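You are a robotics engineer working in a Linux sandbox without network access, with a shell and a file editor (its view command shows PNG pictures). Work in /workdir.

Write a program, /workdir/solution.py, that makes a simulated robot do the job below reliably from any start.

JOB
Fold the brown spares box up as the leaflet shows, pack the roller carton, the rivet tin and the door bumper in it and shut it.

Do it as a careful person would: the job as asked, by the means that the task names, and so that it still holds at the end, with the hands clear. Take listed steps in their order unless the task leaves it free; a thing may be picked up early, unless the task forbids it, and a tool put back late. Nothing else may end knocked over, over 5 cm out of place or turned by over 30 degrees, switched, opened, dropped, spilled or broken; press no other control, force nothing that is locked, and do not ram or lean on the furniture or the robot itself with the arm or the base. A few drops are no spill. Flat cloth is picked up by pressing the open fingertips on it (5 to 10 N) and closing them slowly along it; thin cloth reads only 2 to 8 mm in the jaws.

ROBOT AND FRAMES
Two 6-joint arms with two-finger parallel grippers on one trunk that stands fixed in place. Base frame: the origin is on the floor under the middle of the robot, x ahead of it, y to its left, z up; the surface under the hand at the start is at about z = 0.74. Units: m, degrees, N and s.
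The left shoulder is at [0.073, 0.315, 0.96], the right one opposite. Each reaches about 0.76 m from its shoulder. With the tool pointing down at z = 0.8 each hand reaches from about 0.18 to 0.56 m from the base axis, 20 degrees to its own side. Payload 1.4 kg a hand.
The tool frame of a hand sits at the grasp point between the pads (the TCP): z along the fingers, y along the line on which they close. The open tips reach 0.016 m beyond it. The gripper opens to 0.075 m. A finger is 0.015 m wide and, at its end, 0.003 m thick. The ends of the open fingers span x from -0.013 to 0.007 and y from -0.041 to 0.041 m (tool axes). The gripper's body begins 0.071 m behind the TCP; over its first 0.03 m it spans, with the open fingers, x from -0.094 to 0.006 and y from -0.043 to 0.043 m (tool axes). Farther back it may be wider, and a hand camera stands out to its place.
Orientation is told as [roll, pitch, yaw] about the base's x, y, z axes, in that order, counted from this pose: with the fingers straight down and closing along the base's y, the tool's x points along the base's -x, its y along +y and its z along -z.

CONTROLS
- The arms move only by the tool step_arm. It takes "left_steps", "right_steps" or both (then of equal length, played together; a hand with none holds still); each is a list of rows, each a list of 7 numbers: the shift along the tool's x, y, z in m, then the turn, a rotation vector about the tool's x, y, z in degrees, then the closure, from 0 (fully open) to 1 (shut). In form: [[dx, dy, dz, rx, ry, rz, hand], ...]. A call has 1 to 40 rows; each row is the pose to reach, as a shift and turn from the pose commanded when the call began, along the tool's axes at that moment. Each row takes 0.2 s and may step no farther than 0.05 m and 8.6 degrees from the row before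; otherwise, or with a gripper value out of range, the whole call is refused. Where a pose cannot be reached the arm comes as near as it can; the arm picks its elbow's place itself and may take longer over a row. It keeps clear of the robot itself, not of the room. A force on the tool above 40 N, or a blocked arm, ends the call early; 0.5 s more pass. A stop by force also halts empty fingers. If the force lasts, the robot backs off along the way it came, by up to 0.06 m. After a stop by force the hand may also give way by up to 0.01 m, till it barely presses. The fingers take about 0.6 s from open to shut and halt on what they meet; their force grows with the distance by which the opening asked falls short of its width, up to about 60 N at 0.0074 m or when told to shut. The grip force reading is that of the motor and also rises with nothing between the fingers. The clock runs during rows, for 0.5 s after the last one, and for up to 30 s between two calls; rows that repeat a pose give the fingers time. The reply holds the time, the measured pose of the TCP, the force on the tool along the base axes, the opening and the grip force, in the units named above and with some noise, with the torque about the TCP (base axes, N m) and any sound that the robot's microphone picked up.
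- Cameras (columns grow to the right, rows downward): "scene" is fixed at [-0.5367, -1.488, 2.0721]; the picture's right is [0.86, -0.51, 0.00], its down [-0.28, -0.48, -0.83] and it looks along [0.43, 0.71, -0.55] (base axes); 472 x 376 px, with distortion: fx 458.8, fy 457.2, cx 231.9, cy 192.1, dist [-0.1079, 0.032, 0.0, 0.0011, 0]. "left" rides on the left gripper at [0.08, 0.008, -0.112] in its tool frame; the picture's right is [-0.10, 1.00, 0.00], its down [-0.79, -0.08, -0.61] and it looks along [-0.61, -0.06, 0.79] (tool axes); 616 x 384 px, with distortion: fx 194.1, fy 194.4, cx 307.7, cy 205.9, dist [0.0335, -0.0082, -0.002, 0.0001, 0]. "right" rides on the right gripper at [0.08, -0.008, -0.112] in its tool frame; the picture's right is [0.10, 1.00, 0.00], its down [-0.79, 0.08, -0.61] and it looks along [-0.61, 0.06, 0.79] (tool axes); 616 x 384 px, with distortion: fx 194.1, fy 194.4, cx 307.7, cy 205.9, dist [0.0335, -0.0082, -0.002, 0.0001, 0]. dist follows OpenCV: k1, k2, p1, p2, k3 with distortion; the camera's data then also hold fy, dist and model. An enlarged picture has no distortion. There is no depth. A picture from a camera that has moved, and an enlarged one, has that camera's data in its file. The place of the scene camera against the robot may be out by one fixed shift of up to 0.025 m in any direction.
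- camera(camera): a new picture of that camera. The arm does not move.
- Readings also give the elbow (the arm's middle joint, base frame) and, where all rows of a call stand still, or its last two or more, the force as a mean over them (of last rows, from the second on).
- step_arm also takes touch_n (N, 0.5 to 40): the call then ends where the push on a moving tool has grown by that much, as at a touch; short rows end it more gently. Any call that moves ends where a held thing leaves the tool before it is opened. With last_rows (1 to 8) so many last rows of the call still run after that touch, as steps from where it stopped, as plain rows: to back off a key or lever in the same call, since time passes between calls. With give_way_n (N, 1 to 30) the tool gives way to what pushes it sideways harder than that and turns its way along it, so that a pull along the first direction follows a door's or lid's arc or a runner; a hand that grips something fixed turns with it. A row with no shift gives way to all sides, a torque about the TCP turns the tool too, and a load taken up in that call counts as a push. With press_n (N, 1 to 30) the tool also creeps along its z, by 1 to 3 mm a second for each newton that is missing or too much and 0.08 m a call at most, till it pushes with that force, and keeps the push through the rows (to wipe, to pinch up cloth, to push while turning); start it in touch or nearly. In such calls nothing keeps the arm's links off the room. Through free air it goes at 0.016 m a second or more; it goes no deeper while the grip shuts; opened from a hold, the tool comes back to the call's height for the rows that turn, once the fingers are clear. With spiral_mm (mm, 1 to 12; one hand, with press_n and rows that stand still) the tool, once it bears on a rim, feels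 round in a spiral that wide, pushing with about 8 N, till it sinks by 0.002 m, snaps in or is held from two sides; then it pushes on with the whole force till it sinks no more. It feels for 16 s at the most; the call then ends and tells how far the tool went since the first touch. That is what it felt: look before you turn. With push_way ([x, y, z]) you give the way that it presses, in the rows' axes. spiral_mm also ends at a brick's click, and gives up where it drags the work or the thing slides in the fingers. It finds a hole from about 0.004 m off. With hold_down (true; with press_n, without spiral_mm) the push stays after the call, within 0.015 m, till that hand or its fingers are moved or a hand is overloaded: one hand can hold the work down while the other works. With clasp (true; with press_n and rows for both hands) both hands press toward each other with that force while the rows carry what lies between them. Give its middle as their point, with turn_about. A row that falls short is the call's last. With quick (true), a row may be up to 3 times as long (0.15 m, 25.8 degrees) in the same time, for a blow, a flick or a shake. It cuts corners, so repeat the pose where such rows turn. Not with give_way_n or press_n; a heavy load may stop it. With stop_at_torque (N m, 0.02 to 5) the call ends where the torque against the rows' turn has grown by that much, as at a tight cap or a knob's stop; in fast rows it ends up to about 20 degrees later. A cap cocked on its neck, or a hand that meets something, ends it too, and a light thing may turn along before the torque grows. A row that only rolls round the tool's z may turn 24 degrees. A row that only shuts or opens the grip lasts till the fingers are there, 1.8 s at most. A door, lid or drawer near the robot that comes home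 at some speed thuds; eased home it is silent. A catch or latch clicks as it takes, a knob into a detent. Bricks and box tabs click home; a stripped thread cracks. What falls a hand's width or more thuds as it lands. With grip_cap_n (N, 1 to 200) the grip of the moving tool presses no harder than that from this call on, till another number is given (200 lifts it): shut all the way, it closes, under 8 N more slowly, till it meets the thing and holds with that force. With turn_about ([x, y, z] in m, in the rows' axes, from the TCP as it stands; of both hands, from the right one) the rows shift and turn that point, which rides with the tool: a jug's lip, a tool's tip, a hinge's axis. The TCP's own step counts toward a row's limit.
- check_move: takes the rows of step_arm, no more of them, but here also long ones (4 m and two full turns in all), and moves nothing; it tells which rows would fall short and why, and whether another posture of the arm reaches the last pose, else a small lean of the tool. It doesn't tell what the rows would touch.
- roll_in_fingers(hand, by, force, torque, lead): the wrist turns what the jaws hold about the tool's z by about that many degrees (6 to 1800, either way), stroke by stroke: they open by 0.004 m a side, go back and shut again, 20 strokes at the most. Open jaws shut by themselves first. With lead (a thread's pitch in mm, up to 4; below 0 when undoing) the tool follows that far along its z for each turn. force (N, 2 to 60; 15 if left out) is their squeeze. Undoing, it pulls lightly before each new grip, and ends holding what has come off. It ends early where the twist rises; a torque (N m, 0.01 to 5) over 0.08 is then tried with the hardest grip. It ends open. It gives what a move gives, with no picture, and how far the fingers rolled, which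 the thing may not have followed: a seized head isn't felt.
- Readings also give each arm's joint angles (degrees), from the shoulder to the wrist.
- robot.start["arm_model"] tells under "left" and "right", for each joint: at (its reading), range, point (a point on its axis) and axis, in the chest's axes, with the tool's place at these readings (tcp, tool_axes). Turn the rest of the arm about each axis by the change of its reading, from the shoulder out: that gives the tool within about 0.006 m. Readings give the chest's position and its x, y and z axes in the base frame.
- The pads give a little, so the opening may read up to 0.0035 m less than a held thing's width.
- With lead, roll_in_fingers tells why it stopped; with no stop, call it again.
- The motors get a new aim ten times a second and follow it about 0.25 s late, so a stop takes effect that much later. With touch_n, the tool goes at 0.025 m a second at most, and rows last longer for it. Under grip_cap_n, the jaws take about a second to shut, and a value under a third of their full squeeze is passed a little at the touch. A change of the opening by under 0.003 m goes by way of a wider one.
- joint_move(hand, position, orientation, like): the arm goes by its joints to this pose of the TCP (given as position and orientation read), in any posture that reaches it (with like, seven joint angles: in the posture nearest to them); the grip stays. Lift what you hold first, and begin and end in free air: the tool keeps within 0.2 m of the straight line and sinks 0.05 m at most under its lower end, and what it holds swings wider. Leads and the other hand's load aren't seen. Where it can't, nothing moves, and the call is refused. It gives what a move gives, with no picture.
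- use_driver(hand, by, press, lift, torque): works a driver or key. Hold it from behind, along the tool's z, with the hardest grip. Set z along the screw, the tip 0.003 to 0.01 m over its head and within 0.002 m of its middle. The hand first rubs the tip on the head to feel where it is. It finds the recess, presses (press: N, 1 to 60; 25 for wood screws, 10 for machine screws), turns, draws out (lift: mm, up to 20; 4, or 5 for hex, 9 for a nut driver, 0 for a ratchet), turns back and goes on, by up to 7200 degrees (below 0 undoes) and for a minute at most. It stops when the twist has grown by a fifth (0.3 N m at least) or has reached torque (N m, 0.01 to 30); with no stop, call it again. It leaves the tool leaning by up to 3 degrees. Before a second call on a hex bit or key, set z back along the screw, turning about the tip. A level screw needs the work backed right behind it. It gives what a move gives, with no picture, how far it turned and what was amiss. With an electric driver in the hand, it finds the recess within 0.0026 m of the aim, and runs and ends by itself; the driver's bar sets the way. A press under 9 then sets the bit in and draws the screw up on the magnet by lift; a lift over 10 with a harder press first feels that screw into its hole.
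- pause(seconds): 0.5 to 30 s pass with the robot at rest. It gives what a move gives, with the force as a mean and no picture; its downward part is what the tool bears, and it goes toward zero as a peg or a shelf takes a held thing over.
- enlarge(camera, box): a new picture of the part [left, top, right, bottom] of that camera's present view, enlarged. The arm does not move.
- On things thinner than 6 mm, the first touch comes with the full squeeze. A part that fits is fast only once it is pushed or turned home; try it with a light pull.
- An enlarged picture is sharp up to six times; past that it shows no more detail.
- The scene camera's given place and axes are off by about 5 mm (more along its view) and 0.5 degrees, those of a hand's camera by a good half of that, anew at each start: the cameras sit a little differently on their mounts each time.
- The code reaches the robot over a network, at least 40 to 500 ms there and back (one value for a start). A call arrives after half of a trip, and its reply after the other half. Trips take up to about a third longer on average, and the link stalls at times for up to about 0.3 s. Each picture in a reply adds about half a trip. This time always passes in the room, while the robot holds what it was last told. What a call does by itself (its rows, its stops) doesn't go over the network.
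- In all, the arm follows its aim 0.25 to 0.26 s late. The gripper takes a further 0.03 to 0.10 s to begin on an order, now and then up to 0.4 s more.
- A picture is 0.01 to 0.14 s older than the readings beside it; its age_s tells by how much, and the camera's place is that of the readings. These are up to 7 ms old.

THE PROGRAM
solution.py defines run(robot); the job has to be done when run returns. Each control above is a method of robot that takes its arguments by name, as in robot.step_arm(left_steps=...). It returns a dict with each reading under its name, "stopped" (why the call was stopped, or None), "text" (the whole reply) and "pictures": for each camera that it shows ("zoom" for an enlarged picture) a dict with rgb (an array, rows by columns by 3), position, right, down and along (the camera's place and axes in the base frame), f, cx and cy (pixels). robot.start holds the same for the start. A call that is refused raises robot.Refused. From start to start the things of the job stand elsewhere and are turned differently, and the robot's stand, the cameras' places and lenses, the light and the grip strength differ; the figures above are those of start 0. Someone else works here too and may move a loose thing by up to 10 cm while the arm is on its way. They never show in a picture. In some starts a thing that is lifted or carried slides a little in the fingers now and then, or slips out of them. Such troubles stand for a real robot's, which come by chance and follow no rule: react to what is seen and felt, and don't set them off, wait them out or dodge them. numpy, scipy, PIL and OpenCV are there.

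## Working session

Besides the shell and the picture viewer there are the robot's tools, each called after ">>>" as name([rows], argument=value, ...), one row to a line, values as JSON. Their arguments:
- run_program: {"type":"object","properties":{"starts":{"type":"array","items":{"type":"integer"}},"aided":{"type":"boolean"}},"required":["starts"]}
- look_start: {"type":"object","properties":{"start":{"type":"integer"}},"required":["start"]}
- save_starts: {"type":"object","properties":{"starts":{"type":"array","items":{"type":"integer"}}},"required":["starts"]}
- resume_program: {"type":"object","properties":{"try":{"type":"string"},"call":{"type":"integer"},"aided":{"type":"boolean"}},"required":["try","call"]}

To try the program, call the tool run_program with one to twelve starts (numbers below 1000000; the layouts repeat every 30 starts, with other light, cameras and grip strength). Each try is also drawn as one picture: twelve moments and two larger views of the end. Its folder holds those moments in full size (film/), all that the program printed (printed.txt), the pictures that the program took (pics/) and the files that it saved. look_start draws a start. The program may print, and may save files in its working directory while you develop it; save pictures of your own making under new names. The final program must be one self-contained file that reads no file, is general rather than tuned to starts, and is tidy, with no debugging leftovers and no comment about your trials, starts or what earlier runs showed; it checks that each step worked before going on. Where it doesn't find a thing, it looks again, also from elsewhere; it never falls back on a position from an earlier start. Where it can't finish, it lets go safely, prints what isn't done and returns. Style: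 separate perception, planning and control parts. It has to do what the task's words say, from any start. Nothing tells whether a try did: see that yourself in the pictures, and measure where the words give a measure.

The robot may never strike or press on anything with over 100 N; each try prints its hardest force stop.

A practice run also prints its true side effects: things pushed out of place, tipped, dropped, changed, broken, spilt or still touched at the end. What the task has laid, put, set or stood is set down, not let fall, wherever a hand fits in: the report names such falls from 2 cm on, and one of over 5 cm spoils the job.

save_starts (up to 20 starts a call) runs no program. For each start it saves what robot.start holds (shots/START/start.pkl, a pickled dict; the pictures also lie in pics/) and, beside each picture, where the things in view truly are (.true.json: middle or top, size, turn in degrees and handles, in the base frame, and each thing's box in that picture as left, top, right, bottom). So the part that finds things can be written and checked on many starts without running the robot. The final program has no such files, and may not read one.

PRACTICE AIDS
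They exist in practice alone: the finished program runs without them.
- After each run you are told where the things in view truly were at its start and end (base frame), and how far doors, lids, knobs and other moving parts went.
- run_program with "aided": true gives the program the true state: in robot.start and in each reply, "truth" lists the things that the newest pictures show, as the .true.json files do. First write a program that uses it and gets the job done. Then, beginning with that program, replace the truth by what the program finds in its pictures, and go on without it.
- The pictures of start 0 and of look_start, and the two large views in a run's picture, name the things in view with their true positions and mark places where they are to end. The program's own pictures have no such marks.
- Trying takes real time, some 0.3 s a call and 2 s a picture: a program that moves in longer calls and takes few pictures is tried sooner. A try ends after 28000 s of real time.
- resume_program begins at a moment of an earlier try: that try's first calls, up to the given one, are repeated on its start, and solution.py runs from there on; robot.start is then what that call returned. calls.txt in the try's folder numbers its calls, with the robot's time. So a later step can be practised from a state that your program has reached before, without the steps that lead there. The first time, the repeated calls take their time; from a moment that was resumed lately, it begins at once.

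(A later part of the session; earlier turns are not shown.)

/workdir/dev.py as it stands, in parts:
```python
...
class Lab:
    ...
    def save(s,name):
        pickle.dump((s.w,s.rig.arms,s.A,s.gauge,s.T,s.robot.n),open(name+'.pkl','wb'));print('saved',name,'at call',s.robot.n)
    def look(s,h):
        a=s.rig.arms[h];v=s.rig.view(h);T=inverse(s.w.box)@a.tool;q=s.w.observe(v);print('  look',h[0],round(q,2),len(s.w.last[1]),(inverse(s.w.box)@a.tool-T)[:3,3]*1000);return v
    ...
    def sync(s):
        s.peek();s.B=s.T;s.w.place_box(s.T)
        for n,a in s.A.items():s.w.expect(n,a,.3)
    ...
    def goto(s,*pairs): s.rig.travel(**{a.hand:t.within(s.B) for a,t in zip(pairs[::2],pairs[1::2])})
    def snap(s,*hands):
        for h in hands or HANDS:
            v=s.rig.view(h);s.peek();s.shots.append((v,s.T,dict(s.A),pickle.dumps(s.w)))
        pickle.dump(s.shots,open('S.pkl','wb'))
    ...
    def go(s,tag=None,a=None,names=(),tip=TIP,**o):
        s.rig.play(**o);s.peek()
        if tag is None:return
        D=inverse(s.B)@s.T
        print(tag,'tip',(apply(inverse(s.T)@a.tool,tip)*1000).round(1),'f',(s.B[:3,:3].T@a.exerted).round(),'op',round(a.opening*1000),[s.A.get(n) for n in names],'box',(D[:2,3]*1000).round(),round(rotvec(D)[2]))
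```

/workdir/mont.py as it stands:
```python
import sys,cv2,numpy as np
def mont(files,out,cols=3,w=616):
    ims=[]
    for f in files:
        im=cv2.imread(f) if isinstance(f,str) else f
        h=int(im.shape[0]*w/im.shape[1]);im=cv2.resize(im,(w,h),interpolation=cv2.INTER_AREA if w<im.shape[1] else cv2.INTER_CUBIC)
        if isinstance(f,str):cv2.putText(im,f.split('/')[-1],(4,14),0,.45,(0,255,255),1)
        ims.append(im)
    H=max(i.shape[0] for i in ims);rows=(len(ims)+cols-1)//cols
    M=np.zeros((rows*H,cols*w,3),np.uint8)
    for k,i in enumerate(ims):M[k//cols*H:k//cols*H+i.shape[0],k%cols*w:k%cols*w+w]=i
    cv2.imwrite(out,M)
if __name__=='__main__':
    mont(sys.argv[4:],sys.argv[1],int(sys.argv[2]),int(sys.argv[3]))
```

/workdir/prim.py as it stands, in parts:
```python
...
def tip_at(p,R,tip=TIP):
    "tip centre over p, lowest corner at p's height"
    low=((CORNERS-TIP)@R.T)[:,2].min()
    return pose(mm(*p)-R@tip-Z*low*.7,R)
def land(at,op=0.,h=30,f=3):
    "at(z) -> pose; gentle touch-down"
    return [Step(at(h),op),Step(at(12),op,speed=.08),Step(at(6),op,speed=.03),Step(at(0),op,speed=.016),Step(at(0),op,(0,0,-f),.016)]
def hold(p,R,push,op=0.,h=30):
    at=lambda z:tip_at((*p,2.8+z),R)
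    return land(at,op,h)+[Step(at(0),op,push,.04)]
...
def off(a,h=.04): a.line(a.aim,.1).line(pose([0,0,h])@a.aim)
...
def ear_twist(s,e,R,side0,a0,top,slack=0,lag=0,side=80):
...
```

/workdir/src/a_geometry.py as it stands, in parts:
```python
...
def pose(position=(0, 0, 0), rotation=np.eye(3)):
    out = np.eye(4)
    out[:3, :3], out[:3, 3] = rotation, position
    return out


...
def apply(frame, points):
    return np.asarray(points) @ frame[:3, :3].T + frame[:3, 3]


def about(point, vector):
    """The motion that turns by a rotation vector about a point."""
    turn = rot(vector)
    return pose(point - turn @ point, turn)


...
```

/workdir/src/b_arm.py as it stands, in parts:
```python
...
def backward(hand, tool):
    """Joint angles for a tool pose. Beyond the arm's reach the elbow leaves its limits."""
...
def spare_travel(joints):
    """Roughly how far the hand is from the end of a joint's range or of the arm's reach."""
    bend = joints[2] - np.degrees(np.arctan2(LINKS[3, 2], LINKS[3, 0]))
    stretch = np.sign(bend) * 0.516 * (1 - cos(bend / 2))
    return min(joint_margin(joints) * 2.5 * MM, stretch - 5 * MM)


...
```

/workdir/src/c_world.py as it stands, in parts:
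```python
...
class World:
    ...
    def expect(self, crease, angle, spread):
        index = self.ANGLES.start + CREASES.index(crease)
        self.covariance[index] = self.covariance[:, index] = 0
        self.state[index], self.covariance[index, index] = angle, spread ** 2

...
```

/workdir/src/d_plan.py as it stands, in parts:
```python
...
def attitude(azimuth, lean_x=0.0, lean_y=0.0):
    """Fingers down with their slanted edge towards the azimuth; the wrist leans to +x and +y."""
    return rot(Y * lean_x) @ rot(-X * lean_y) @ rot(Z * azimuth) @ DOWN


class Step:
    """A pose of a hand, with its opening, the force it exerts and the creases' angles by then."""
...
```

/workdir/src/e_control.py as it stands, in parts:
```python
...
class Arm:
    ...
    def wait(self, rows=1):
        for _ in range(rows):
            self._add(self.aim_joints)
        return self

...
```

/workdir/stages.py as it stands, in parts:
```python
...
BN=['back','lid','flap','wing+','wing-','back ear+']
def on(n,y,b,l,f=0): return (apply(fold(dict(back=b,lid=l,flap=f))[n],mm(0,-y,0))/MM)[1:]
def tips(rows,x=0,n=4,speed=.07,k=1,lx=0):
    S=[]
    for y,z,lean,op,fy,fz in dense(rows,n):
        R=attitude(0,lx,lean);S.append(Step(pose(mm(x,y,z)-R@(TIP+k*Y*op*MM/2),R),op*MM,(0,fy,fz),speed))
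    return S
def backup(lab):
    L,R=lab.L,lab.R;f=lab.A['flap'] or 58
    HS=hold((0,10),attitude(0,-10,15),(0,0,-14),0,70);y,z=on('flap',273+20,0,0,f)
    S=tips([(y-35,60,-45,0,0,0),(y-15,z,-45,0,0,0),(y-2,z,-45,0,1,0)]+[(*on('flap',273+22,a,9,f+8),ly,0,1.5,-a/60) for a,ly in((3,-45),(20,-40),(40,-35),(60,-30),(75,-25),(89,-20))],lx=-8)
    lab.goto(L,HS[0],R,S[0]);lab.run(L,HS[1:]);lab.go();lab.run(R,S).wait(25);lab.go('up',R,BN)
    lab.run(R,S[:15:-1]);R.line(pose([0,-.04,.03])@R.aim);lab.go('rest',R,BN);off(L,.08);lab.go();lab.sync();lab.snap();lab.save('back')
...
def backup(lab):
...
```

View /tmp/m.png

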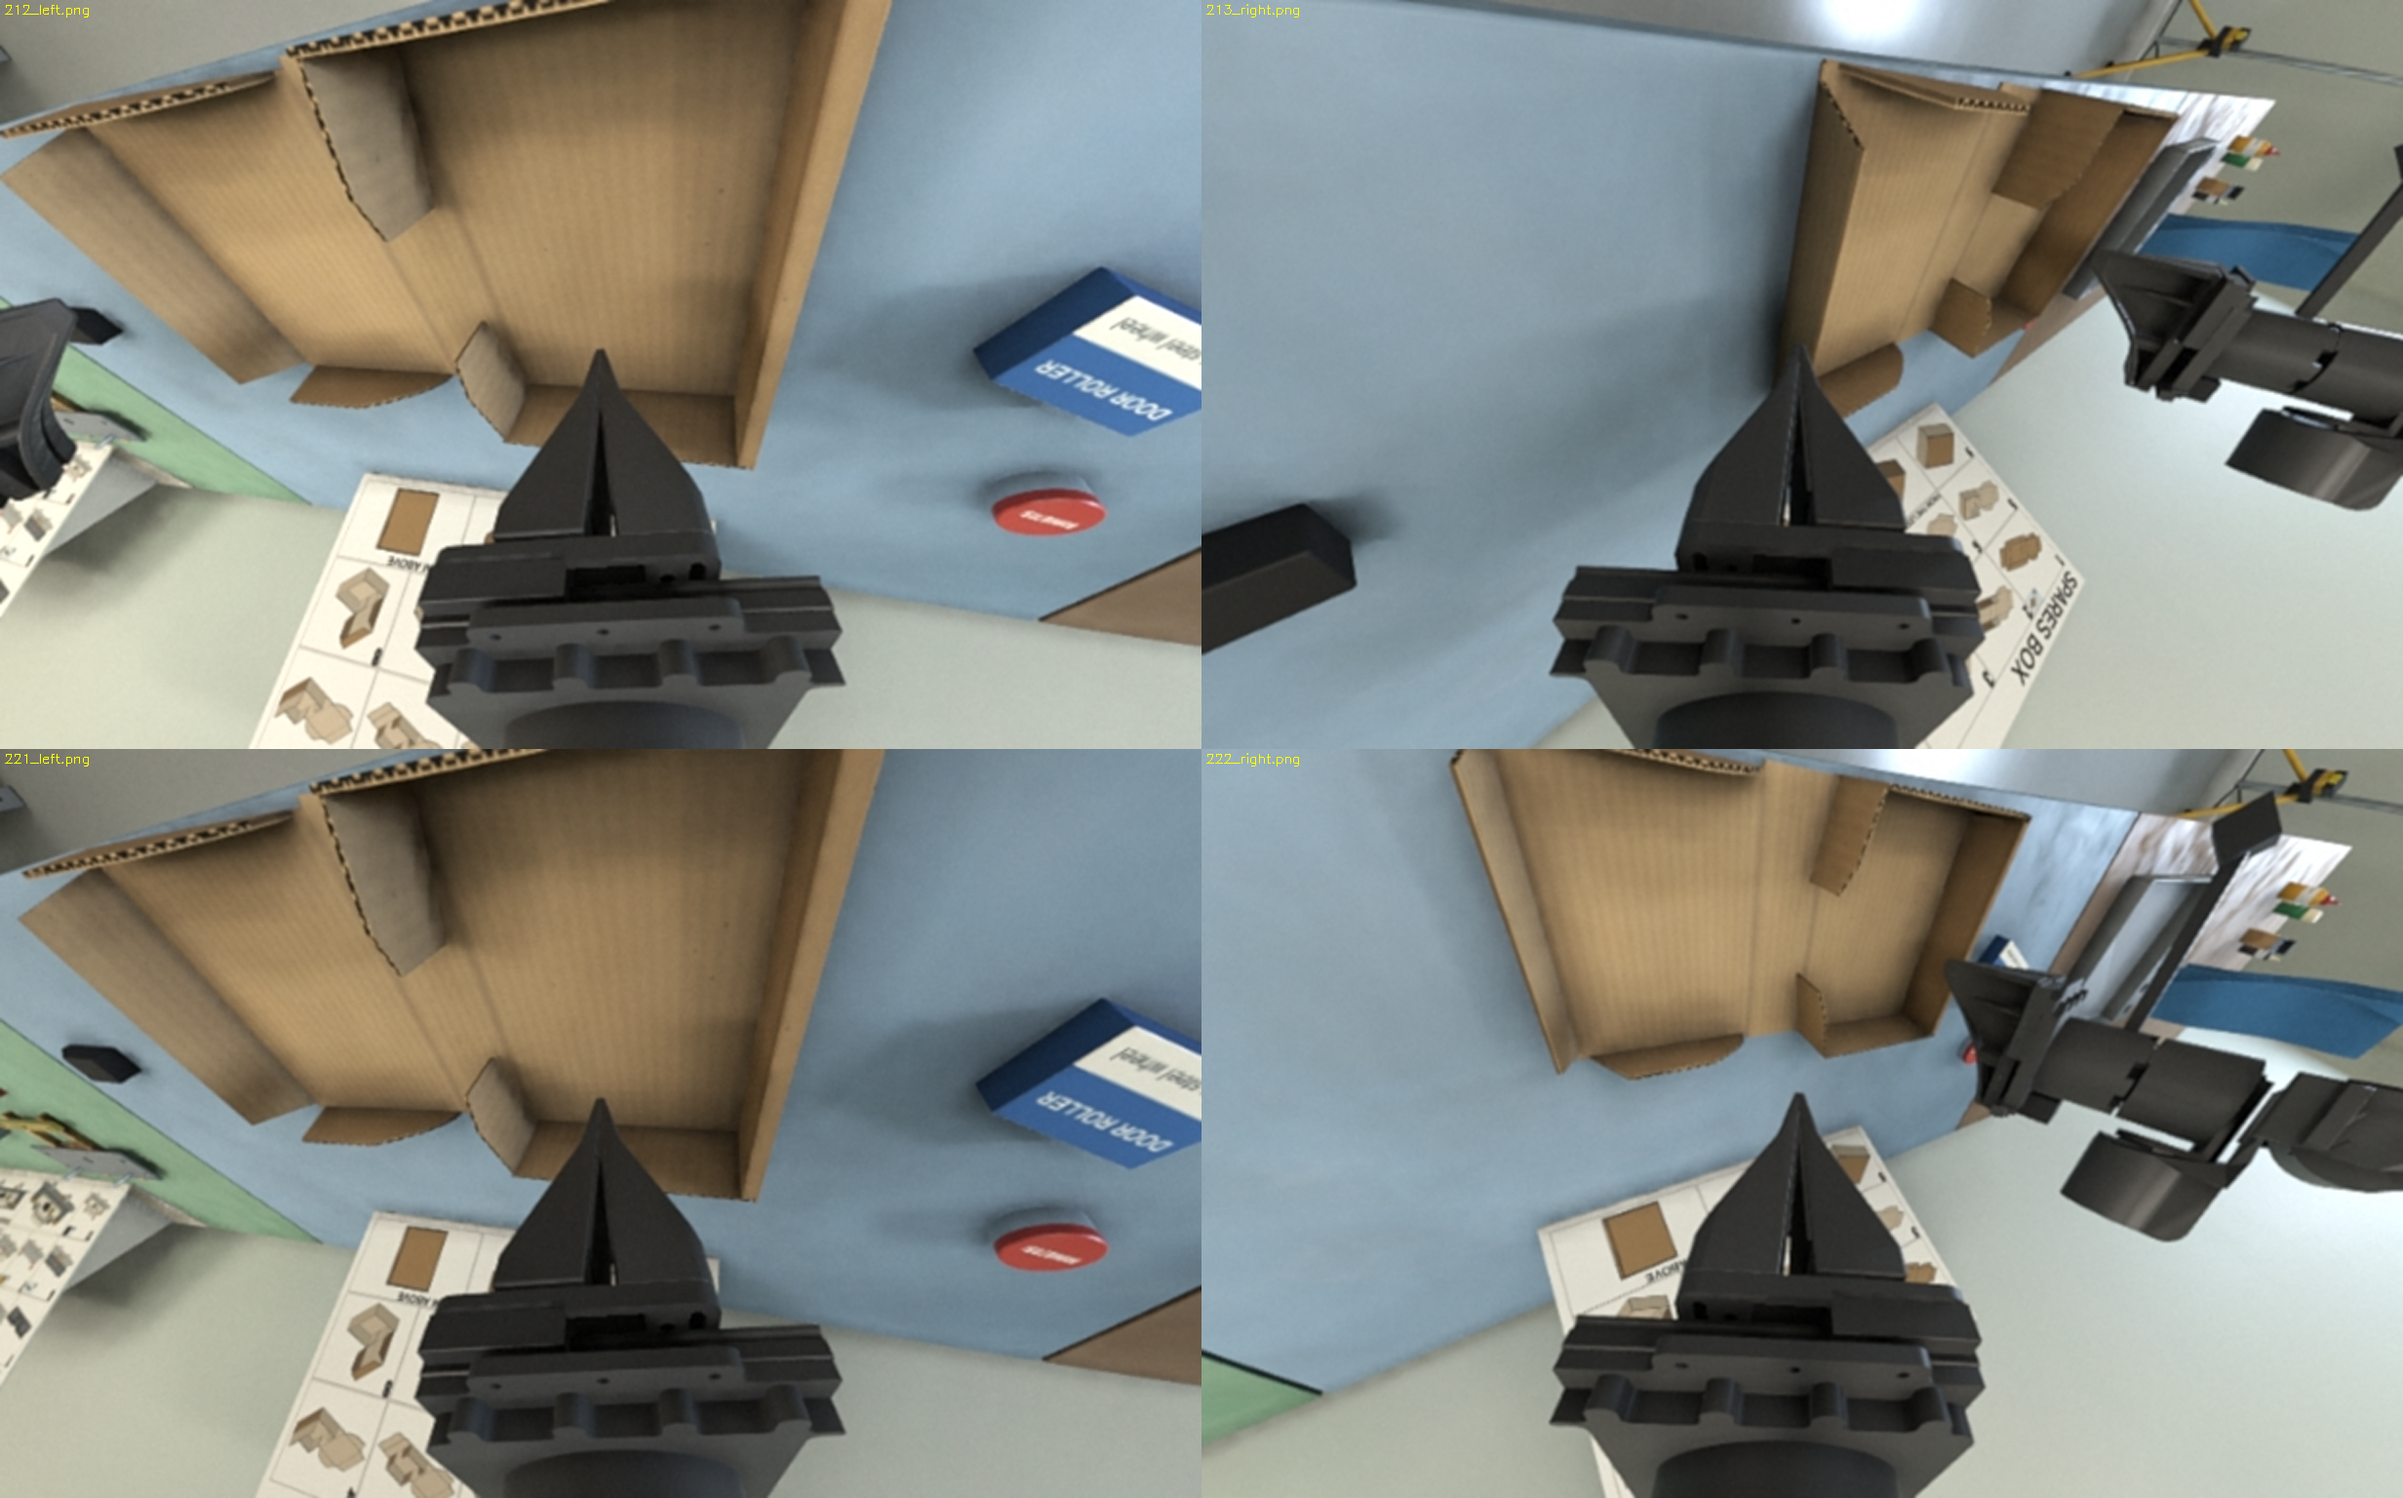

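```bash
cd /workdir
cat > solution.py <<'E'
import sys
sys.path.insert(0,'/workdir')
from stages import *
def run(robot):
    lab=Lab(robot,load='049_start24/flap');L,R=lab.L,lab.R
    HS=hold((0,50),attitude(0,-10,15),(0,0,-14),0,70)
    lab.goto(L,HS[0]);lab.look('left');lab.sync();lab.run(L,HS[1:]);lab.go()
    for s,az in((1,90),(-1,-90)):
        n=['back ear'+'+-'[s<0],'side'+'+-'[s<0]]
        S,B=ear_twist(s,-1,attitude(az,0,0),88.7,77,153,0,0,88)
        for t in S+B:t.tool=about(apply(t.tool,TIP),X*14)@t.tool
        lab.goto(R,S[0]);lab.look('right');lab.sync()
        lab.run(R,S[1:]);lab.go('top',R,n);lab.run(R,B);lab.go('rest',R,n);lab.sync()
    off(L,.07);lab.go();lab.save('ears2')
    backup(lab)
E
BOX="pose([.38,.08,.74],rot(Z*-2))" python dry.py
```

```text
   !! call 8 {'arms': (-13, 31)}
   !! call 9 {'arms': (-13, 1)}
   !! call 10 {'arms': (7, 1)}
```

```bash
cd /workdir && sed -i 's/hold((0,50),attitude(0,-10,15)/hold((0,25),attitude(0,-10,25)/; s/X\*14/X*20/' solution.py && BOX="pose([.38,.08,.74],rot(Z*-2))" python dry.py;  sed -i 's/HS=hold((0,25),attitude(0,-10,25),(0,0,-14),0,70)/HS=[t.within(pose(mm(0,0,52))) for t in hold((0,73),attitude(-90,-5,20),(0,0,-12),.06,30)]/' solution.py && echo ridge && BOX="pose([.38,.08,.74],rot(Z*-2))" python dry.py
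```

```text
ridgeTraceback (most recent call last):
  File "/workdir/dry.py", line 38, in <module>
    runpy.run_path('/workdir/solution.py')['run'](Mock(24))
    ~~~~~~~~~~~~~~~~~~~~~~~~~~~~~~~~~~~~~~~~~~~~~^^^^^^^^^^
  File "/workdir/solution.py", line 13, in run
    lab.run(R,S[1:]);lab.go('top',R,n);lab.run(R,B);lab.go('rest',R,n);lab.sync()
    ~~~~~~~^^^^^^^^^
  File "/workdir/dev.py", line 97, in run
    def run(s,a,steps): return a.follow([t.within(s.B) for t in steps])
                               ~~~~~~~~^^^^^^^^^^^^^^^^^^^^^^^^^^^^^^^^
  File "/workdir/src/e_control.py", line 94, in follow
    self.open(step.opening).line(step.tool, step.speed, step.push)
    ~~~~~~~~~~~~~~~~~~~~~~~~~~~~^^^^^^^^^^^^^^^^^^^^^^^^^^^^^^^^^^
  File "/workdir/src/e_control.py", line 81, in line
    self._add(self.world.joints_for(self.hand, blend(start, tool, (i + 1) / count)))
    ~~~~~~~~~^^^^^^^^^^^^^^^^^^^^^^^^^^^^^^^^^^^^^^^^^^^^^^^^^^^^^^^^^^^^^^^^^^^^^^^
  File "/workdir/src/e_control.py", line 59, in _add
    raise Trouble(f"the {self.hand} arm cannot reach that far")
d_plan.Trouble: the right arm cannot reach that far
Traceback (most recent call last):
  File "/workdir/dry.py", line 38, in <module>
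    runpy.run_path('/workdir/solution.py')['run'](Mock(24))
    ~~~~~~~~~~~~~~~~~~~~~~~~~~~~~~~~~~~~~~~~~~~~~^^^^^^^^^^
  File "/workdir/solution.py", line 13, in run
    lab.run(R,S[1:]);lab.go('top',R,n);lab.run(R,B);lab.go('rest',R,n);lab.sync()
    ~~~~~~~^^^^^^^^^
  File "/workdir/dev.py", line 97, in run
    def run(s,a,steps): return a.follow([t.within(s.B) for t in steps])
                               ~~~~~~~~^^^^^^^^^^^^^^^^^^^^^^^^^^^^^^^^
  File "/workdir/src/e_control.py", line 94, in follow
    self.open(step.opening).line(step.tool, step.speed, step.push)
    ~~~~~~~~~~~~~~~~~~~~~~~~~~~~^^^^^^^^^^^^^^^^^^^^^^^^^^^^^^^^^^
  File "/workdir/src/e_control.py", line 81, in line
    self._add(self.world.joints_for(self.hand, blend(start, tool, (i + 1) / count)))
    ~~~~~~~~~^^^^^^^^^^^^^^^^^^^^^^^^^^^^^^^^^^^^^^^^^^^^^^^^^^^^^^^^^^^^^^^^^^^^^^^
  File "/workdir/src/e_control.py", line 59, in _add
    raise Trouble(f"the {self.hand} arm cannot reach that far")
d_plan.Trouble: the right arm cannot reach that far
```

```bash
cd /workdir && sed -i 's/88.7,77,153,0,0,88/88.7,77,153,0,0 if s>0 else 15,88/; s/X\*20/X*14-Y*6/' solution.py && BOX="pose([.38,.08,.74],rot(Z*-2))" python dry.py 2>&1 | tail -3; python - <<'E'
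from prim import *
for az in(-90,-60,-30,0,30,60,90):
  for y in(-.15,0):print(az,y,backward('right',tip_at((320,y*1000,770),attitude(az,0,-14))))
E
```

```text
   !! call 8 {'arms': (-14, 15)}
   !! call 10 {'arms': (-17, 4)}
-90 -0.15 [ 13.7  19.3 136.3  21.1  13.6 104.1]
-90 0 [ 39.4  29.1 120.3  21.6  10.8 130.2]
-60 -0.15 [ 13.7  22.6 130.5  23.5  13.6  74.1]
-60 0 [ 37.8  32.3 114.4  24.7  11.   98.7]
-30 -0.15 [ 15.8  25.  125.4  25.8  13.5  46.3]
-30 0 [ 38.2  35.4 107.7  28.2  11.   69. ]
0 -0.15 [ 19.2  26.  122.2  27.2  13.2  19.7]
0 0 [ 40.1  37.8 102.   31.1  10.7  40.9]
30 -0.15 [ 23.1  25.2 121.6  27.6  12.9  -6.3]
30 0 [42.9 38.7 98.8 32.9 10.2 13.8]
60 -0.15 [ 26.9  23.1 123.7  26.8  12.5 -32.4]
60 0 [ 46.1  38.   99.   32.9   9.7 -13.1]
90 -0.15 [ 29.7  19.9 128.2  24.9  12.1 -59.5]
90 0 [ 49.   35.8 102.5  31.1   9.1 -40.2]
```

```bash
cd /workdir && sed -i 's/HS=\[t.within.*/HS=hold((0,25),attitude(0,-10,28),(0,0,-12),0,70)/; s/0 if s>0 else 15/0/' solution.py && BOX="pose([.38,.075,.74],rot(Z*-2))" python dry.py 2>&1 | tail -3
```

```text
(no output)
```

>>> resume_program(try="049_start24", call=161, aided=true)

```text
start 24: the program crashed; ended at 556 s after 26 calls; force stops 0; side effects: none; picture: runs/051_start24/film.png
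truly, at the start (base frame, m): brown spares box middle [0.443, 0.001, 0.741], turned -176.0 degrees; roller carton middle [0.434, 0.289, 0.751], turned -118.0 degrees; brown spares box inside top [0.443, 0.0, 0.743], turned -176.0 degrees; rivet tin middle [0.554, 0.323, 0.75], turned -109.0 degrees; door bumper middle [0.408, -0.417, 0.75], turned 85.0 degrees; brown spares box right front ear middle [0.319, 0.096, 0.741], turned to -0.0 degrees (shut 90.0, open 0.0); brown spares box wall top middle [0.435, 0.134, 0.741], turned to -0.0 degrees (shut 90.0, open 0.0); brown spares box inner wall middle [0.433, 0.164, 0.741], turned to -0.0 degrees (shut 90.0, open 0.0); brown spares box front wall middle [0.437, 0.104, 0.741], turned to -0.0 degrees (shut 90.0, open 0.0); brown spares box right side middle [0.325, -0.006, 0.741], turned to 0.0 degrees (shut 90.0, open 0.0); brown spares box right back ear middle [0.332, -0.109, 0.741], turned to 0.0 degrees (shut 90.0, open 0.0); brown spares box right lid wing middle [0.35, -0.21, 0.741], turned to 0.0 degrees (shut 90.0, open 0.0); brown spares box back wall middle [0.45, -0.102, 0.741], turned to -0.0 degrees (shut 90.0, open 0.0); brown spares box left front ear middle [0.554, 0.111, 0.741], turned to -0.0 degrees (shut 90.0, open 0.0); brown spares box lid middle [0.457, -0.2, 0.741], turned to 0.0 degrees (shut 90.0, open 0.0); brown spares box left side middle [0.561, 0.009, 0.741], turned to 0.0 degrees (shut 90.0, open 0.0)
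truly, at the end (base frame, m): brown spares box middle [0.378, 0.075, 0.741], turned 174.0 degrees; roller carton middle [0.434, 0.289, 0.751], turned -118.0 degrees; brown spares box inside top [0.377, 0.073, 0.743], turned 174.0 degrees; rivet tin middle [0.554, 0.323, 0.75], turned -109.0 degrees; door bumper middle [0.407, -0.421, 0.75], turned 85.0 degrees; brown spares box wall top middle [0.386, 0.148, 0.795], turned to 81.8 degrees (shut 90.0, open 0.0); brown spares box inner wall middle [0.386, 0.144, 0.769], turned to 97.3 degrees (shut 90.0, open 0.0); brown spares box front wall middle [0.386, 0.151, 0.768], turned to 89.5 degrees (shut 90.0, open 0.0); brown spares box right front ear middle [0.325, 0.155, 0.767], turned to 89.6 degrees (shut 90.0, open 0.0); brown spares box left side middle [0.468, 0.064, 0.768], turned to 91.4 degrees (shut 90.0, open 0.0); brown spares box right side middle [0.287, 0.085, 0.768], turned to 91.4 degrees (shut 90.0, open 0.0); brown spares box left back ear middle [0.43, -0.006, 0.767], turned to 88.2 degrees (shut 90.0, open 0.0); brown spares box right back ear middle [0.308, 0.008, 0.767], turned to 88.7 degrees (shut 90.0, open 0.0); brown spares box back wall middle [0.366, -0.028, 0.743], turned to 2.6 degrees (shut 90.0, open 0.0); brown spares box lid flap middle [0.346, -0.204, 0.768], turned to 67.9 degrees (shut 90.0, open 0.0); brown spares box right lid wing middle [0.269, -0.118, 0.766], turned to 92.1 degrees (shut 90.0, open 0.0)
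truly, parts that move: brown spares box right front ear turns from 90 (shut) to 0 (open) degrees: -0 at the start, -0 to 89.6 on the way, 89.6 at the end; brown spares box wall top turns from 90 (shut) to 0 (open) degrees: -0 at the start, -0 to 81.8 on the way, 81.8 at the end; brown spares box inner wall turns from 90 (shut) to 0 (open) degrees: -0 at the start, -0 to 99 on the way, 97.3 at the end; brown spares box front wall turns from 90 (shut) to 0 (open) degrees: -0 at the start, -0 to 89.5 on the way, 89.5 at the end; brown spares box right side turns from 90 (shut) to 0 (open) degrees: 0 at the start, 0 to 91.4 on the way, 91.4 at the end; brown spares box right back ear turns from 90 (shut) to 0 (open) degrees: 0 at the start, 0 to 149 on the way, 88.7 at the end; brown spares box right lid wing turns from 90 (shut) to 0 (open) degrees: 0 at the start, 0 to 92.2 on the way, 92.1 at the end; brown spares box back wall turns from 90 (shut) to 0 (open) degrees: -0 at the start, -1.7 to 14.3 on the way, 2.6 at the end
  look l 0.83 126 [-3.2  0.5 -1.4]
  look r 0.54 83 [-0.8 -0.  -1.1]
top tip [ 67.  -21.2  33.5] f [ 0. -0.  1.] op 10 [148.7, 90.8] box [-0. -2.] -3
rest tip [ 60.5 -68.4  78. ] f [-0. -0.  1.] op 30 [88.3, 91.4] box [-2. -3.] -5
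  look r 0.8 120 [ 0.3 -2.6  0.1]
top tip [-71.1 -31.7  32.2] f [-0.  0. -0.] op 3 [149.0, 88.6] box [-0. -1.] 1
rest tip [-54.4 -73.9  77.5] f [-0. -1.  1.] op 30 [88.8, 91.4] box [-0. -1.] 1
saved ears2 at call 175
  look l 0.76 138 [ 2.5 -2.1  1.5]
  look r 0.7 116 [ 1.5  0.  -0.3]
mid tip [  -4.6 -243.8  107.9] f [ 0.  2. -0.] op 0 [14.3, 12.5, 80.0, 97.1, 92.1, 88.2] box [0. 0.] 0
up tip [ -1.1 -36.5 189.7] f [ 0. -1.  1.] op 0 [2.6, -1.4, 80.0, 97.1, 92.1, 88.2] box [0. 0.] 0
rest tip [   2.9 -210.5  205.4] f [ 0. -0.  1.] op 0 [2.6, -1.4, 67.9, 97.1, 92.1, 88.2] box [0. 0.] 0
saved back at call 187
Traceback (most recent call last):
  File "solution.py", line 15, in run
    backup(lab)
    ~~~~~~^^^^^
  File "/workdir/stages.py", line 182, in backup
    assert lab.A['back']>30 or not lab.robot.last['truth']
           ^^^^^^^^^^^^^^^^^^^^^^^^^^^^^^^^^^^^^^^^^^^^^^^
AssertionError
```

```bash
cd /workdir
cat >> stages.py <<'E'
def backup(lab):
    L,R=lab.L,lab.R;f=lab.A['flap'] or 68
    HS=hold((0,15),attitude(0,-10,30),(0,0,-12),0,70)
    def st(b,op=None,r=16):
        l=min(b,7);df=np.interp(b,[45,75],[0,15]);want=b+l+f-df-90;lean=min(want,np.interp(want,[15,60],[15,32]));d=want-lean
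        op=1.5+29*sin(d) if op is None else op
        T=attitude(0,-14,0);T=rot(-X*lean)@T;p=on('flap',273+r,b,l,f-df)
        return Step(pose(mm(0,*p)-T@(TIP-Y*(29*sin(d)/2+1.4)*MM),T),op*MM,speed=.1)
    S=[st(0,30,70),st(0,30)]+[st(0)]*4;U=[st(b) for b in range(4,93,8)]
    lab.goto(L,HS[0],R,S[0]);lab.look('left');lab.look('right');lab.sync();lab.run(L,HS[1:]);lab.go();lab.run(R,S+U[:6]);lab.go('mid',R,BN);lab.run(R,U[6:]).wait(25);lab.go('up',R,BN)
    lab.run(R,U[:5:-1]+[st(46),st(44,30),st(44,30),st(44,30,70)]);lab.go('rest',R,BN);off(L,.08);lab.go();lab.sync();lab.snap();lab.save('back')
    assert lab.A['back']>30 or not lab.robot.last['truth']
E
cat > solution.py <<'E'
import sys
sys.path.insert(0,'/workdir')
from stages import *
def run(robot):
    lab=Lab(robot,load='051_start24/ears2');L,R=lab.L,lab.R
    backup(lab)
E
BOX="pose([.38,.075,.74],rot(Z*-6))" python dry.py 2>&1 | tail -3
```

```text
  File "/workdir/src/e_control.py", line 59, in _add
    raise Trouble(f"the {self.hand} arm cannot reach that far")
d_plan.Trouble: the right arm cannot reach that far
```

```bash
cd /workdir && python - <<'E'
from prim import *
for p,ly in(((380,20,945),32),((380,-40,950),25),((370,-110,900),15),((360,-205,756),-22)):
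  for lx in(-14,-25,-35):
    j=backward('right',tip_at(p,rot(-X*ly)@attitude(0,lx,0)));print(p,ly,lx,j,round(spare_travel(j)*1000))
E
```

```text
(380, 20, 945) 32 -14 [  52.8   10.6 -227.5  414.6  -30.2   53.6] -816
(380, 20, 945) 32 -25 [  55.9  126.6 -111.2  176.4  -38.3   52.7] -283
(380, 20, 945) 32 -35 [ 58.6  68.    9.8 108.2 -45.7  50.8] -50
(380, -40, 950) 25 -14 [ 46.8  58.5  22.6 107.5 -27.2  45.8] -49
(380, -40, 950) 25 -25 [ 50.1  40.8  55.5  85.3 -34.7  44.9] 7
(380, -40, 950) 25 -35 [ 53.   31.7  72.   71.  -41.8  43. ] 43
(370, -110, 900) 15 -14 [ 37.7  26.5  86.3  64.9 -20.3  35.4] 58
(370, -110, 900) 15 -25 [ 41.   18.3  98.9  52.2 -27.   35.1] 89
(370, -110, 900) 15 -35 [ 44.2  11.7 109.8  40.1 -33.5  33.9] 120
(360, -205, 756) -22 -14 [  4.7  23.4 132.9   7.   20.   10.5] 105
(360, -205, 756) -22 -25 [  5.7  17.9 145.4 -11.7  17.2  15. ] 74
(360, -205, 756) -22 -35 [  7.3  16.5 155.8 -31.   13.4  19. ] 48
```

```bash
cd /workdir && sed -i "s/T=attitude(0,-14,0);T=rot(-X\*lean)@T/T=attitude(0,np.interp(b,[0,80],[-10,-30]),0);T=rot(-X*lean)@T/; s/pose(mm(0,\*p)-T@(TIP-Y\*(29/pose(mm(-40,*p)-T@(TIP-Y*(29/; s/\[15,60\],\[15,32\]/[10,60],[10,28]/" stages.py; BOX="pose([.38,.075,.74],rot(Z*-6))" python dry.py 2>&1 | tail -3
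```

```text
  File "/workdir/src/e_control.py", line 59, in _add
    raise Trouble(f"the {self.hand} arm cannot reach that far")
d_plan.Trouble: the right arm cannot reach that far
```

```bash
cd /workdir && BOX="pose([.38,.075,.74],rot(Z*-6))" python dry.py 2>&1 | grep -A2 "in backup"; python - <<'E'
from stages import *
for b in(44,60,76,92):print(on('flap',289,b,7,53))
for p,ly in(((340,40,935),28),((340,40,935),20),((340,-10,935),25)):
  for lx in(-25,-35,-45):
    j=backward('right',tip_at(p,rot(-X*ly)@attitude(0,lx,0)));print(p,ly,lx,j,round(spare_travel(j)*1000))
E
```

```text
  File "/workdir/stages.py", line 192, in backup
    lab.goto(L,HS[0],R,S[0]);lab.look('left');lab.look('right');lab.sync();lab.run(L,HS[1:]);lab.go();lab.run(R,S+U[:6]);lab.go('mid',R,BN);lab.run(R,U[6:]).wait(25);lab.go('up',R,BN)
                                                                                                                                            ~~~~~~~^^^^^^^^^
[-202.5  165.6]
[-152.3  193.9]
[-96.3 207.4]
[-38.8 204.9]
(340, 40, 935) 28 -25 [ 60.3  99.  -53.3 145.6 -35.3  57.6] -144
(340, 40, 935) 28 -35 [ 63.4  54.   38.2  94.6 -43.2  57.1] -16
(340, 40, 935) 28 -45 [ 66.3  44.   58.9  78.9 -51.3  55.4] 23
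(340, 40, 935) 20 -25 [ 58.9  52.9  36.   94.3 -31.5  55.3] -16
(340, 40, 935) 20 -35 [ 62.1  42.7  56.2  79.6 -39.6  55.2] 21
(340, 40, 935) 20 -45 [ 65.2  35.8  70.7  66.9 -48.   53.9] 53
(340, -10, 935) 25 -25 [ 56.6  42.1  56.7  87.2 -34.3  52.8] 2
(340, -10, 935) 25 -35 [ 59.8  34.6  70.9  75.4 -42.1  52.2] 32
(340, -10, 935) 25 -45 [ 63.   28.3  83.5  63.3 -50.   50.2] 62
```

```bash
cd /workdir && sed -i "s/U=\[st(b) for b in range(4,93,8)\]/U=[st(b) for b in range(4,65,6)]/; s/lab.run(R,U\[:5:-1\]+\[st(46),st(44,30),st(44,30),st(44,30,70)\])/lab.run(R,U[:4:-1]+[st(28),st(26,30),st(26,30),st(26,30,70)])/; s/\[10,60\],\[10,28\]/[5,40],[5,18]/" stages.py; cat >> stages.py <<'E'
def shut(lab):
    L,R=lab.L,lab.R;b=lab.A['back'] or 30;f=lab.A['flap'] or 58
    if not lab.robot.last['truth']:
        for n,a in(('back',b),('flap',f)):lab.w.expect(n,a,1)
    HS=land(lambda z:tip_at((0,87,z+1),attitude(0,-10,20)),0,80,0)[:-1];p=on('lid',195,b,0)
    HS=[Step(tip_at((0,120,80),attitude(0,-10,20))),Step(tip_at((0,100,15),attitude(0,-10,20)))]+[Step(tip_at((0,83,15),attitude(0,-10,20)),speed=.03)]
    S=tips([(p[0]-80,p[1]-5,-62,0,0,0),(*p,-62,0,0,0),(*on('lid',190,50,3),-62,0,1,0),(*on('lid',180,70,3),-50,0,1.5,-1),(*on('lid',178,90,8),-45,30,3,-2),(*on('lid',176,90,28),-48,58,3.5,-3),(*on('lid',175,90,50),-50,60,3,-4)],lx=-8)
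    lab.goto(L,HS[0],R,S[0]);lab.look('left');lab.sync();lab.run(L,HS[1:]);lab.go();lab.run(R,S[:17]);lab.go('up',R,BN,TIP+Y*.015);lab.run(R,S[17:]);lab.go('tilt',R,BN,TIP+Y*.03);lab.sync();lab.snap();lab.save('tilt')
E
sed -i 's/    backup(lab)/    backup(lab);shut(lab);shut2(lab)/' solution.py;BOX="pose([.38,.075,.74],rot(Z*-6))" python dry.py 2>&1 | tail -3
```

```text
(no output)
```

>>> resume_program(try="051_start24", call=175, aided=true)

```text
start 24: the program crashed; ended at 552 s after 11 calls; force stops 0; side effects: none; picture: runs/052_start24/film.png
truly, at the start (base frame, m): brown spares box middle [0.443, 0.001, 0.741], turned -176.0 degrees; roller carton middle [0.434, 0.289, 0.751], turned -118.0 degrees; brown spares box inside top [0.443, 0.0, 0.743], turned -176.0 degrees; rivet tin middle [0.554, 0.323, 0.75], turned -109.0 degrees; door bumper middle [0.408, -0.417, 0.75], turned 85.0 degrees; brown spares box right front ear middle [0.319, 0.096, 0.741], turned to -0.0 degrees (shut 90.0, open 0.0); brown spares box wall top middle [0.435, 0.134, 0.741], turned to -0.0 degrees (shut 90.0, open 0.0); brown spares box inner wall middle [0.433, 0.164, 0.741], turned to -0.0 degrees (shut 90.0, open 0.0); brown spares box front wall middle [0.437, 0.104, 0.741], turned to -0.0 degrees (shut 90.0, open 0.0); brown spares box right side middle [0.325, -0.006, 0.741], turned to 0.0 degrees (shut 90.0, open 0.0); brown spares box right back ear middle [0.332, -0.109, 0.741], turned to 0.0 degrees (shut 90.0, open 0.0); brown spares box right lid wing middle [0.35, -0.21, 0.741], turned to 0.0 degrees (shut 90.0, open 0.0); brown spares box back wall middle [0.45, -0.102, 0.741], turned to -0.0 degrees (shut 90.0, open 0.0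); brown spares box left front ear middle [0.554, 0.111, 0.741], turned to -0.0 degrees (shut 90.0, open 0.0); brown spares box lid middle [0.457, -0.2, 0.741], turned to 0.0 degrees (shut 90.0, open 0.0); brown spares box left side middle [0.561, 0.009, 0.741], turned to 0.0 degrees (shut 90.0, open 0.0)
truly, at the end (base frame, m): brown spares box middle [0.376, 0.073, 0.741], turned 173.0 degrees; roller carton middle [0.434, 0.289, 0.751], turned -118.0 degrees; brown spares box inside top [0.376, 0.072, 0.743], turned 173.0 degrees; rivet tin middle [0.554, 0.323, 0.75], turned -109.0 degrees; door bumper middle [0.407, -0.421, 0.75], turned 85.0 degrees; brown spares box wall top middle [0.385, 0.146, 0.795], turned to 81.9 degrees (shut 90.0, open 0.0); brown spares box inner wall middle [0.385, 0.142, 0.769], turned to 97.3 degrees (shut 90.0, open 0.0); brown spares box front wall middle [0.386, 0.149, 0.768], turned to 89.5 degrees (shut 90.0, open 0.0); brown spares box left side middle [0.466, 0.061, 0.768], turned to 91.4 degrees (shut 90.0, open 0.0); brown spares box right side middle [0.286, 0.085, 0.768], turned to 91.4 degrees (shut 90.0, open 0.0); brown spares box left back ear middle [0.427, -0.008, 0.767], turned to 88.2 degrees (shut 90.0, open 0.0); brown spares box right back ear middle [0.305, 0.008, 0.767], turned to 88.7 degrees (shut 90.0, open 0.0); brown spares box back wall middle [0.363, -0.029, 0.742], turned to 0.3 degrees (shut 90.0, open 0.0); brown spares box right lid wing middle [0.264, -0.118, 0.762], turned to 92.1 degrees (shut 90.0, open 0.0); brown spares box lid flap middle [0.339, -0.205, 0.762], turned to 67.9 degrees (shut 90.0, open 0.0); brown spares box lid middle [0.35, -0.126, 0.742], turned to -0.4 degrees (shut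 90.0, open 0.0)
truly, parts that move: brown spares box right front ear turns from 90 (shut) to 0 (open) degrees: -0 at the start, -0 to 89.9 on the way, 89.6 at the end; brown spares box wall top turns from 90 (shut) to 0 (open) degrees: -0 at the start, -0 to 81.9 on the way, 81.9 at the end; brown spares box inner wall turns from 90 (shut) to 0 (open) degrees: -0 at the start, -0 to 99 on the way, 97.3 at the end; brown spares box front wall turns from 90 (shut) to 0 (open) degrees: -0 at the start, -0 to 89.6 on the way, 89.5 at the end; brown spares box right side turns from 90 (shut) to 0 (open) degrees: 0 at the start, 0 to 91.4 on the way, 91.4 at the end; brown spares box right back ear turns from 90 (shut) to 0 (open) degrees: 0 at the start, 0 to 149 on the way, 88.7 at the end; brown spares box right lid wing turns from 90 (shut) to 0 (open) degrees: 0 at the start, 0 to 92.2 on the way, 92.1 at the end; brown spares box back wall turns from 90 (shut) to 0 (open) degrees: -0 at the start, -1.7 to 0.3 on the way, 0.3 at the end
  look l 0.83 124 [ 1.8 -0.5  0.9]
  look r 0.75 110 [ 1.  -0.7 -0.3]
mid tip [ -35.6 -221.4  136.5] f [-0. -0.  2.] op 6 [0.3, -0.4, 67.9, 97.1, 92.1, 88.2] box [-1. -1.] -1
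up tip [ -36.6 -129.7  193.5] f [-0. -0.  1.] op 12 [0.3, -0.4, 67.9, 97.1, 92.1, 88.2] box [-1. -2.] -1
rest tip [ -34.7 -230.4  170.6] f [-0. -0.  1.] op 30 [0.3, -0.4, 67.9, 97.1, 92.1, 88.2] box [-1. -1.] -1
saved back at call 186
Traceback (most recent call last):
  File "solution.py", line 6, in run
    backup(lab);shut(lab);shut2(lab)
    ~~~~~~^^^^^
  File "/workdir/stages.py", line 194, in backup
    assert lab.A['back']>30 or not lab.robot.last['truth']
           ^^^^^^^^^^^^^^^^^^^^^^^^^^^^^^^^^^^^^^^^^^^^^^^
AssertionError
```

```bash
cd /workdir && sed -i "s/U=\[st(b) for b in range(4,65,6)\]/U=[st(b) for b in range(5,56,5)]/; s/df=np.interp(b,\[45,75\],\[0,15\])/df=np.interp(b,[20,55],[0,22])/; s/lean=min(want,np.interp(want,\[5,40\],\[5,18\]))/lean=want/; s/op=1.5+29\*sin(d) if/op=0 if/; s/lab.go('mid',R,BN);lab.run(R,U\[6:\])/lab.go('mid',R,BN,grip_cap_n=20);lab.run(R,U[6:])/; s/lab.A\['back'\]>30/lab.A['back']>15/" stages.py;BOX="pose([.38,.075,.74],rot(Z*-6))" python dry.py 2>&1 | tail -3
```

```text
(no output)
```

>>> resume_program(try="051_start24", call=175, aided=true)

```text
start 24: the program ran to its end; ended at 655 s after 35 calls; force stops 0; side effects: wp box lid is still touched; picture: runs/053_start24/film.png
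truly, at the start (base frame, m): brown spares box middle [0.443, 0.001, 0.741], turned -176.0 degrees; roller carton middle [0.434, 0.289, 0.751], turned -118.0 degrees; brown spares box inside top [0.443, 0.0, 0.743], turned -176.0 degrees; rivet tin middle [0.554, 0.323, 0.75], turned -109.0 degrees; door bumper middle [0.408, -0.417, 0.75], turned 85.0 degrees; brown spares box right front ear middle [0.319, 0.096, 0.741], turned to -0.0 degrees (shut 90.0, open 0.0); brown spares box wall top middle [0.435, 0.134, 0.741], turned to -0.0 degrees (shut 90.0, open 0.0); brown spares box inner wall middle [0.433, 0.164, 0.741], turned to -0.0 degrees (shut 90.0, open 0.0); brown spares box front wall middle [0.437, 0.104, 0.741], turned to -0.0 degrees (shut 90.0, open 0.0); brown spares box right side middle [0.325, -0.006, 0.741], turned to 0.0 degrees (shut 90.0, open 0.0); brown spares box right back ear middle [0.332, -0.109, 0.741], turned to 0.0 degrees (shut 90.0, open 0.0); brown spares box right lid wing middle [0.35, -0.21, 0.741], turned to 0.0 degrees (shut 90.0, open 0.0); brown spares box back wall middle [0.45, -0.102, 0.741], turned to -0.0 degrees (shut 90.0, open 0.0); brown spares box left front ear middle [0.554, 0.111, 0.741], turned to -0.0 degrees (shut 90.0, open 0.0); brown spares box lid middle [0.457, -0.2, 0.741], turned to 0.0 degrees (shut 90.0, open 0.0); brown spares box left side middle [0.561, 0.009, 0.741], turned to 0.0 degrees (shut 90.0, open 0.0)
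truly, at the end (base frame, m): brown spares box middle [0.395, 0.181, 0.741], turned 172.0 degrees; roller carton middle [0.435, 0.298, 0.751], turned -113.0 degrees; brown spares box inside top [0.395, 0.18, 0.743], turned 172.0 degrees; rivet tin middle [0.554, 0.323, 0.75], turned -109.0 degrees; door bumper middle [0.407, -0.421, 0.75], turned 85.0 degrees; brown spares box lid middle [0.375, 0.034, 0.842], turned to 16.6 degrees (shut 90.0, open 0.0); brown spares box lid flap middle [0.372, 0.012, 0.923], turned to 62.2 degrees (shut 90.0, open 0.0); brown spares box right lid wing middle [0.291, 0.062, 0.854], turned to 92.0 degrees (shut 90.0, open 0.0); brown spares box left lid wing middle [0.461, 0.039, 0.854], turned to 97.0 degrees (shut 90.0, open 0.0); brown spares box back wall middle [0.382, 0.087, 0.76], turned to 44.8 degrees (shut 90.0, open 0.0); brown spares box left back ear middle [0.446, 0.1, 0.767], turned to 88.2 degrees (shut 90.0, open 0.0); brown spares box right back ear middle [0.324, 0.116, 0.767], turned to 88.5 degrees (shut 90.0, open 0.0); brown spares box wall top middle [0.405, 0.254, 0.795], turned to 82.3 degrees (shut 90.0, open 0.0); brown spares box left side middle [0.485, 0.169, 0.768], turned to 91.2 degrees (shut 90.0, open 0.0); brown spares box right side middle [0.305, 0.194, 0.768], turned to 91.2 degrees (shut 90.0, open 0.0); brown spares box inner wall middle [0.404, 0.25, 0.769], turned to 96.8 degrees (shut 90.0, open 0.0)
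truly, parts that move: brown spares box right front ear turns from 90 (shut) to 0 (open) degrees: -0 at the start, -0 to 89.6 on the way, 89.6 at the end; brown spares box wall top turns from 90 (shut) to 0 (open) degrees: -0 at the start, -0 to 82.3 on the way, 82.3 at the end; brown spares box inner wall turns from 90 (shut) to 0 (open) degrees: -0 at the start, -0 to 97.3 on the way, 96.8 at the end; brown spares box front wall turns from 90 (shut) to 0 (open) degrees: -0 at the start, -0 to 89.6 on the way, 89.5 at the end; brown spares box right side turns from 90 (shut) to 0 (open) degrees: 0 at the start, 0 to 91.4 on the way, 91.2 at the end; brown spares box right back ear turns from 90 (shut) to 0 (open) degrees: 0 at the start, 0 to 90.1 on the way, 88.5 at the end; brown spares box right lid wing turns from 90 (shut) to 0 (open) degrees: 0 at the start, 0 to 92.2 on the way, 92 at the end; brown spares box back wall turns from 90 (shut) to 0 (open) degrees: -0 at the start, -0 to 90.5 on the way, 44.8 at the end
  look l 0.82 124 [ 1.7 -0.6  0.9]
  look r 0.76 109 [ 0.7 -0.7 -0.5]
mid tip [ -42.2 -233.3  124. ] f [ 0. -1.  4.] op 2 [25.4, 11.2, 60.7, 97.1, 92.1, 88.2] box [-0. -0.] 0
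up tip [ -41.4 -171.5  180.6] f [0. 0. 3.] op 2 [49.9, 10.8, 46.9, 97.1, 92.1, 88.4] box [-1. -0.] 0
rest tip [ -37.3 -236.6  171.6] f [-0. -0.  0.] op 30 [20.2, -0.2, 62.2, 97.1, 92.1, 88.3] box [-0. -0.] 0
saved back at call 186
  look l 0.77 128 [-0.7 -0.4  0.2]
up tip [ -3.9 -77.1  95.6] f [-0.  0.  0.] op 30 [83.4, 6.5, 62.2, 97.1, 92.1, 89.4] box [1. 5.] 0
tilt tip [ -4.  -53.7  76.9] f [ 0.  3. -3.] op 62 [90.5, 37.7, 62.2, 97.1, 92.1, 90.1] box [0. 7.] -1
saved tilt at call 194
at tip [ -3.2 -38.7 159.6] f [ 0. -0. -0.] op 0 [47.8, 16.9, 62.2, 97.0, 92.1, 88.3] box [ 2. 78.] -1
0 tip [ -5.7 -36.9 109.9] f [-0.  1.  1.] op 0 [45.7, 16.6, 62.2, 97.0, 92.1, 88.2] box [-0. 89.] -1
1 tip [ -8.1 -51.9  95.6] f [ 0. -0.  0.] op 0 [48.5, 16.5, 62.2, 97.0, 92.1, 88.3] box [-0. 92.] -1
2 tip [-10.3 -56.8  76.6] f [0. 0. 1.] op 0 [53.5, 16.7, 62.2, 97.0, 92.1, 88.4] box [ 2. 98.] -1
3 tip [-11.  -56.1  61.5] f [ 0. -0.  0.] op 0 [56.2, 17.9, 62.2, 97.0, 92.1, 88.5] box [  3. 101.] -1
saved tucked at call 199
off tip [ -3.6 -57.2  99.4] f [0. 0. 0.] op 0 [48.1, 17.4, 62.2, 97.0, 92.1, 88.3] box [  3. 102.] -1
press tip [-30.8 -29.1  16.9] f [-0.  1.  0.] op 0 [51.9, 17.3, 62.2, 97.0, 92.1, 88.4] box [  3. 102.] 0
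held tip [-31.9 -28.8  16.4] f [-0.  1.  1.] op 0 [52.0, 17.4, 62.2, 97.0, 92.1, 88.4, 89.5, 82.3, 96.9] box [  3. 102.] 0
saved pressed at call 202
roff tip [-32.4 -28.9  16.2] f [-0.  1.  1.] op 0 [45.7, 16.8, 62.2, 97.0, 92.1, 88.3] box [  3. 102.] 0
free tip [ -4.4 -51.7 152.4] f [-0. -0.  1.] op 0 [45.1, 16.6, 62.2, 97.0, 92.1, 88.3] box [  3. 102.] 0
3 tip [ -4.4 -51.6 152.4] f [-0. -0.  1.] op 0 [45.1, 16.6, 62.2, 97.0, 92.1, 88.3] box [  3. 102.] 0
10 tip [ -4.4 -51.6 152.4] f [-0. -0.  1.] op 0 [45.0, 16.6, 62.2, 97.0, 92.1, 88.2] box [  3. 102.] 0
30 tip [ -4.4 -51.6 152.4] f [-0. -0.  1.] op 0 [44.8, 16.6, 62.2, 97.0, 92.0, 88.2] box [  3. 102.] 0
```

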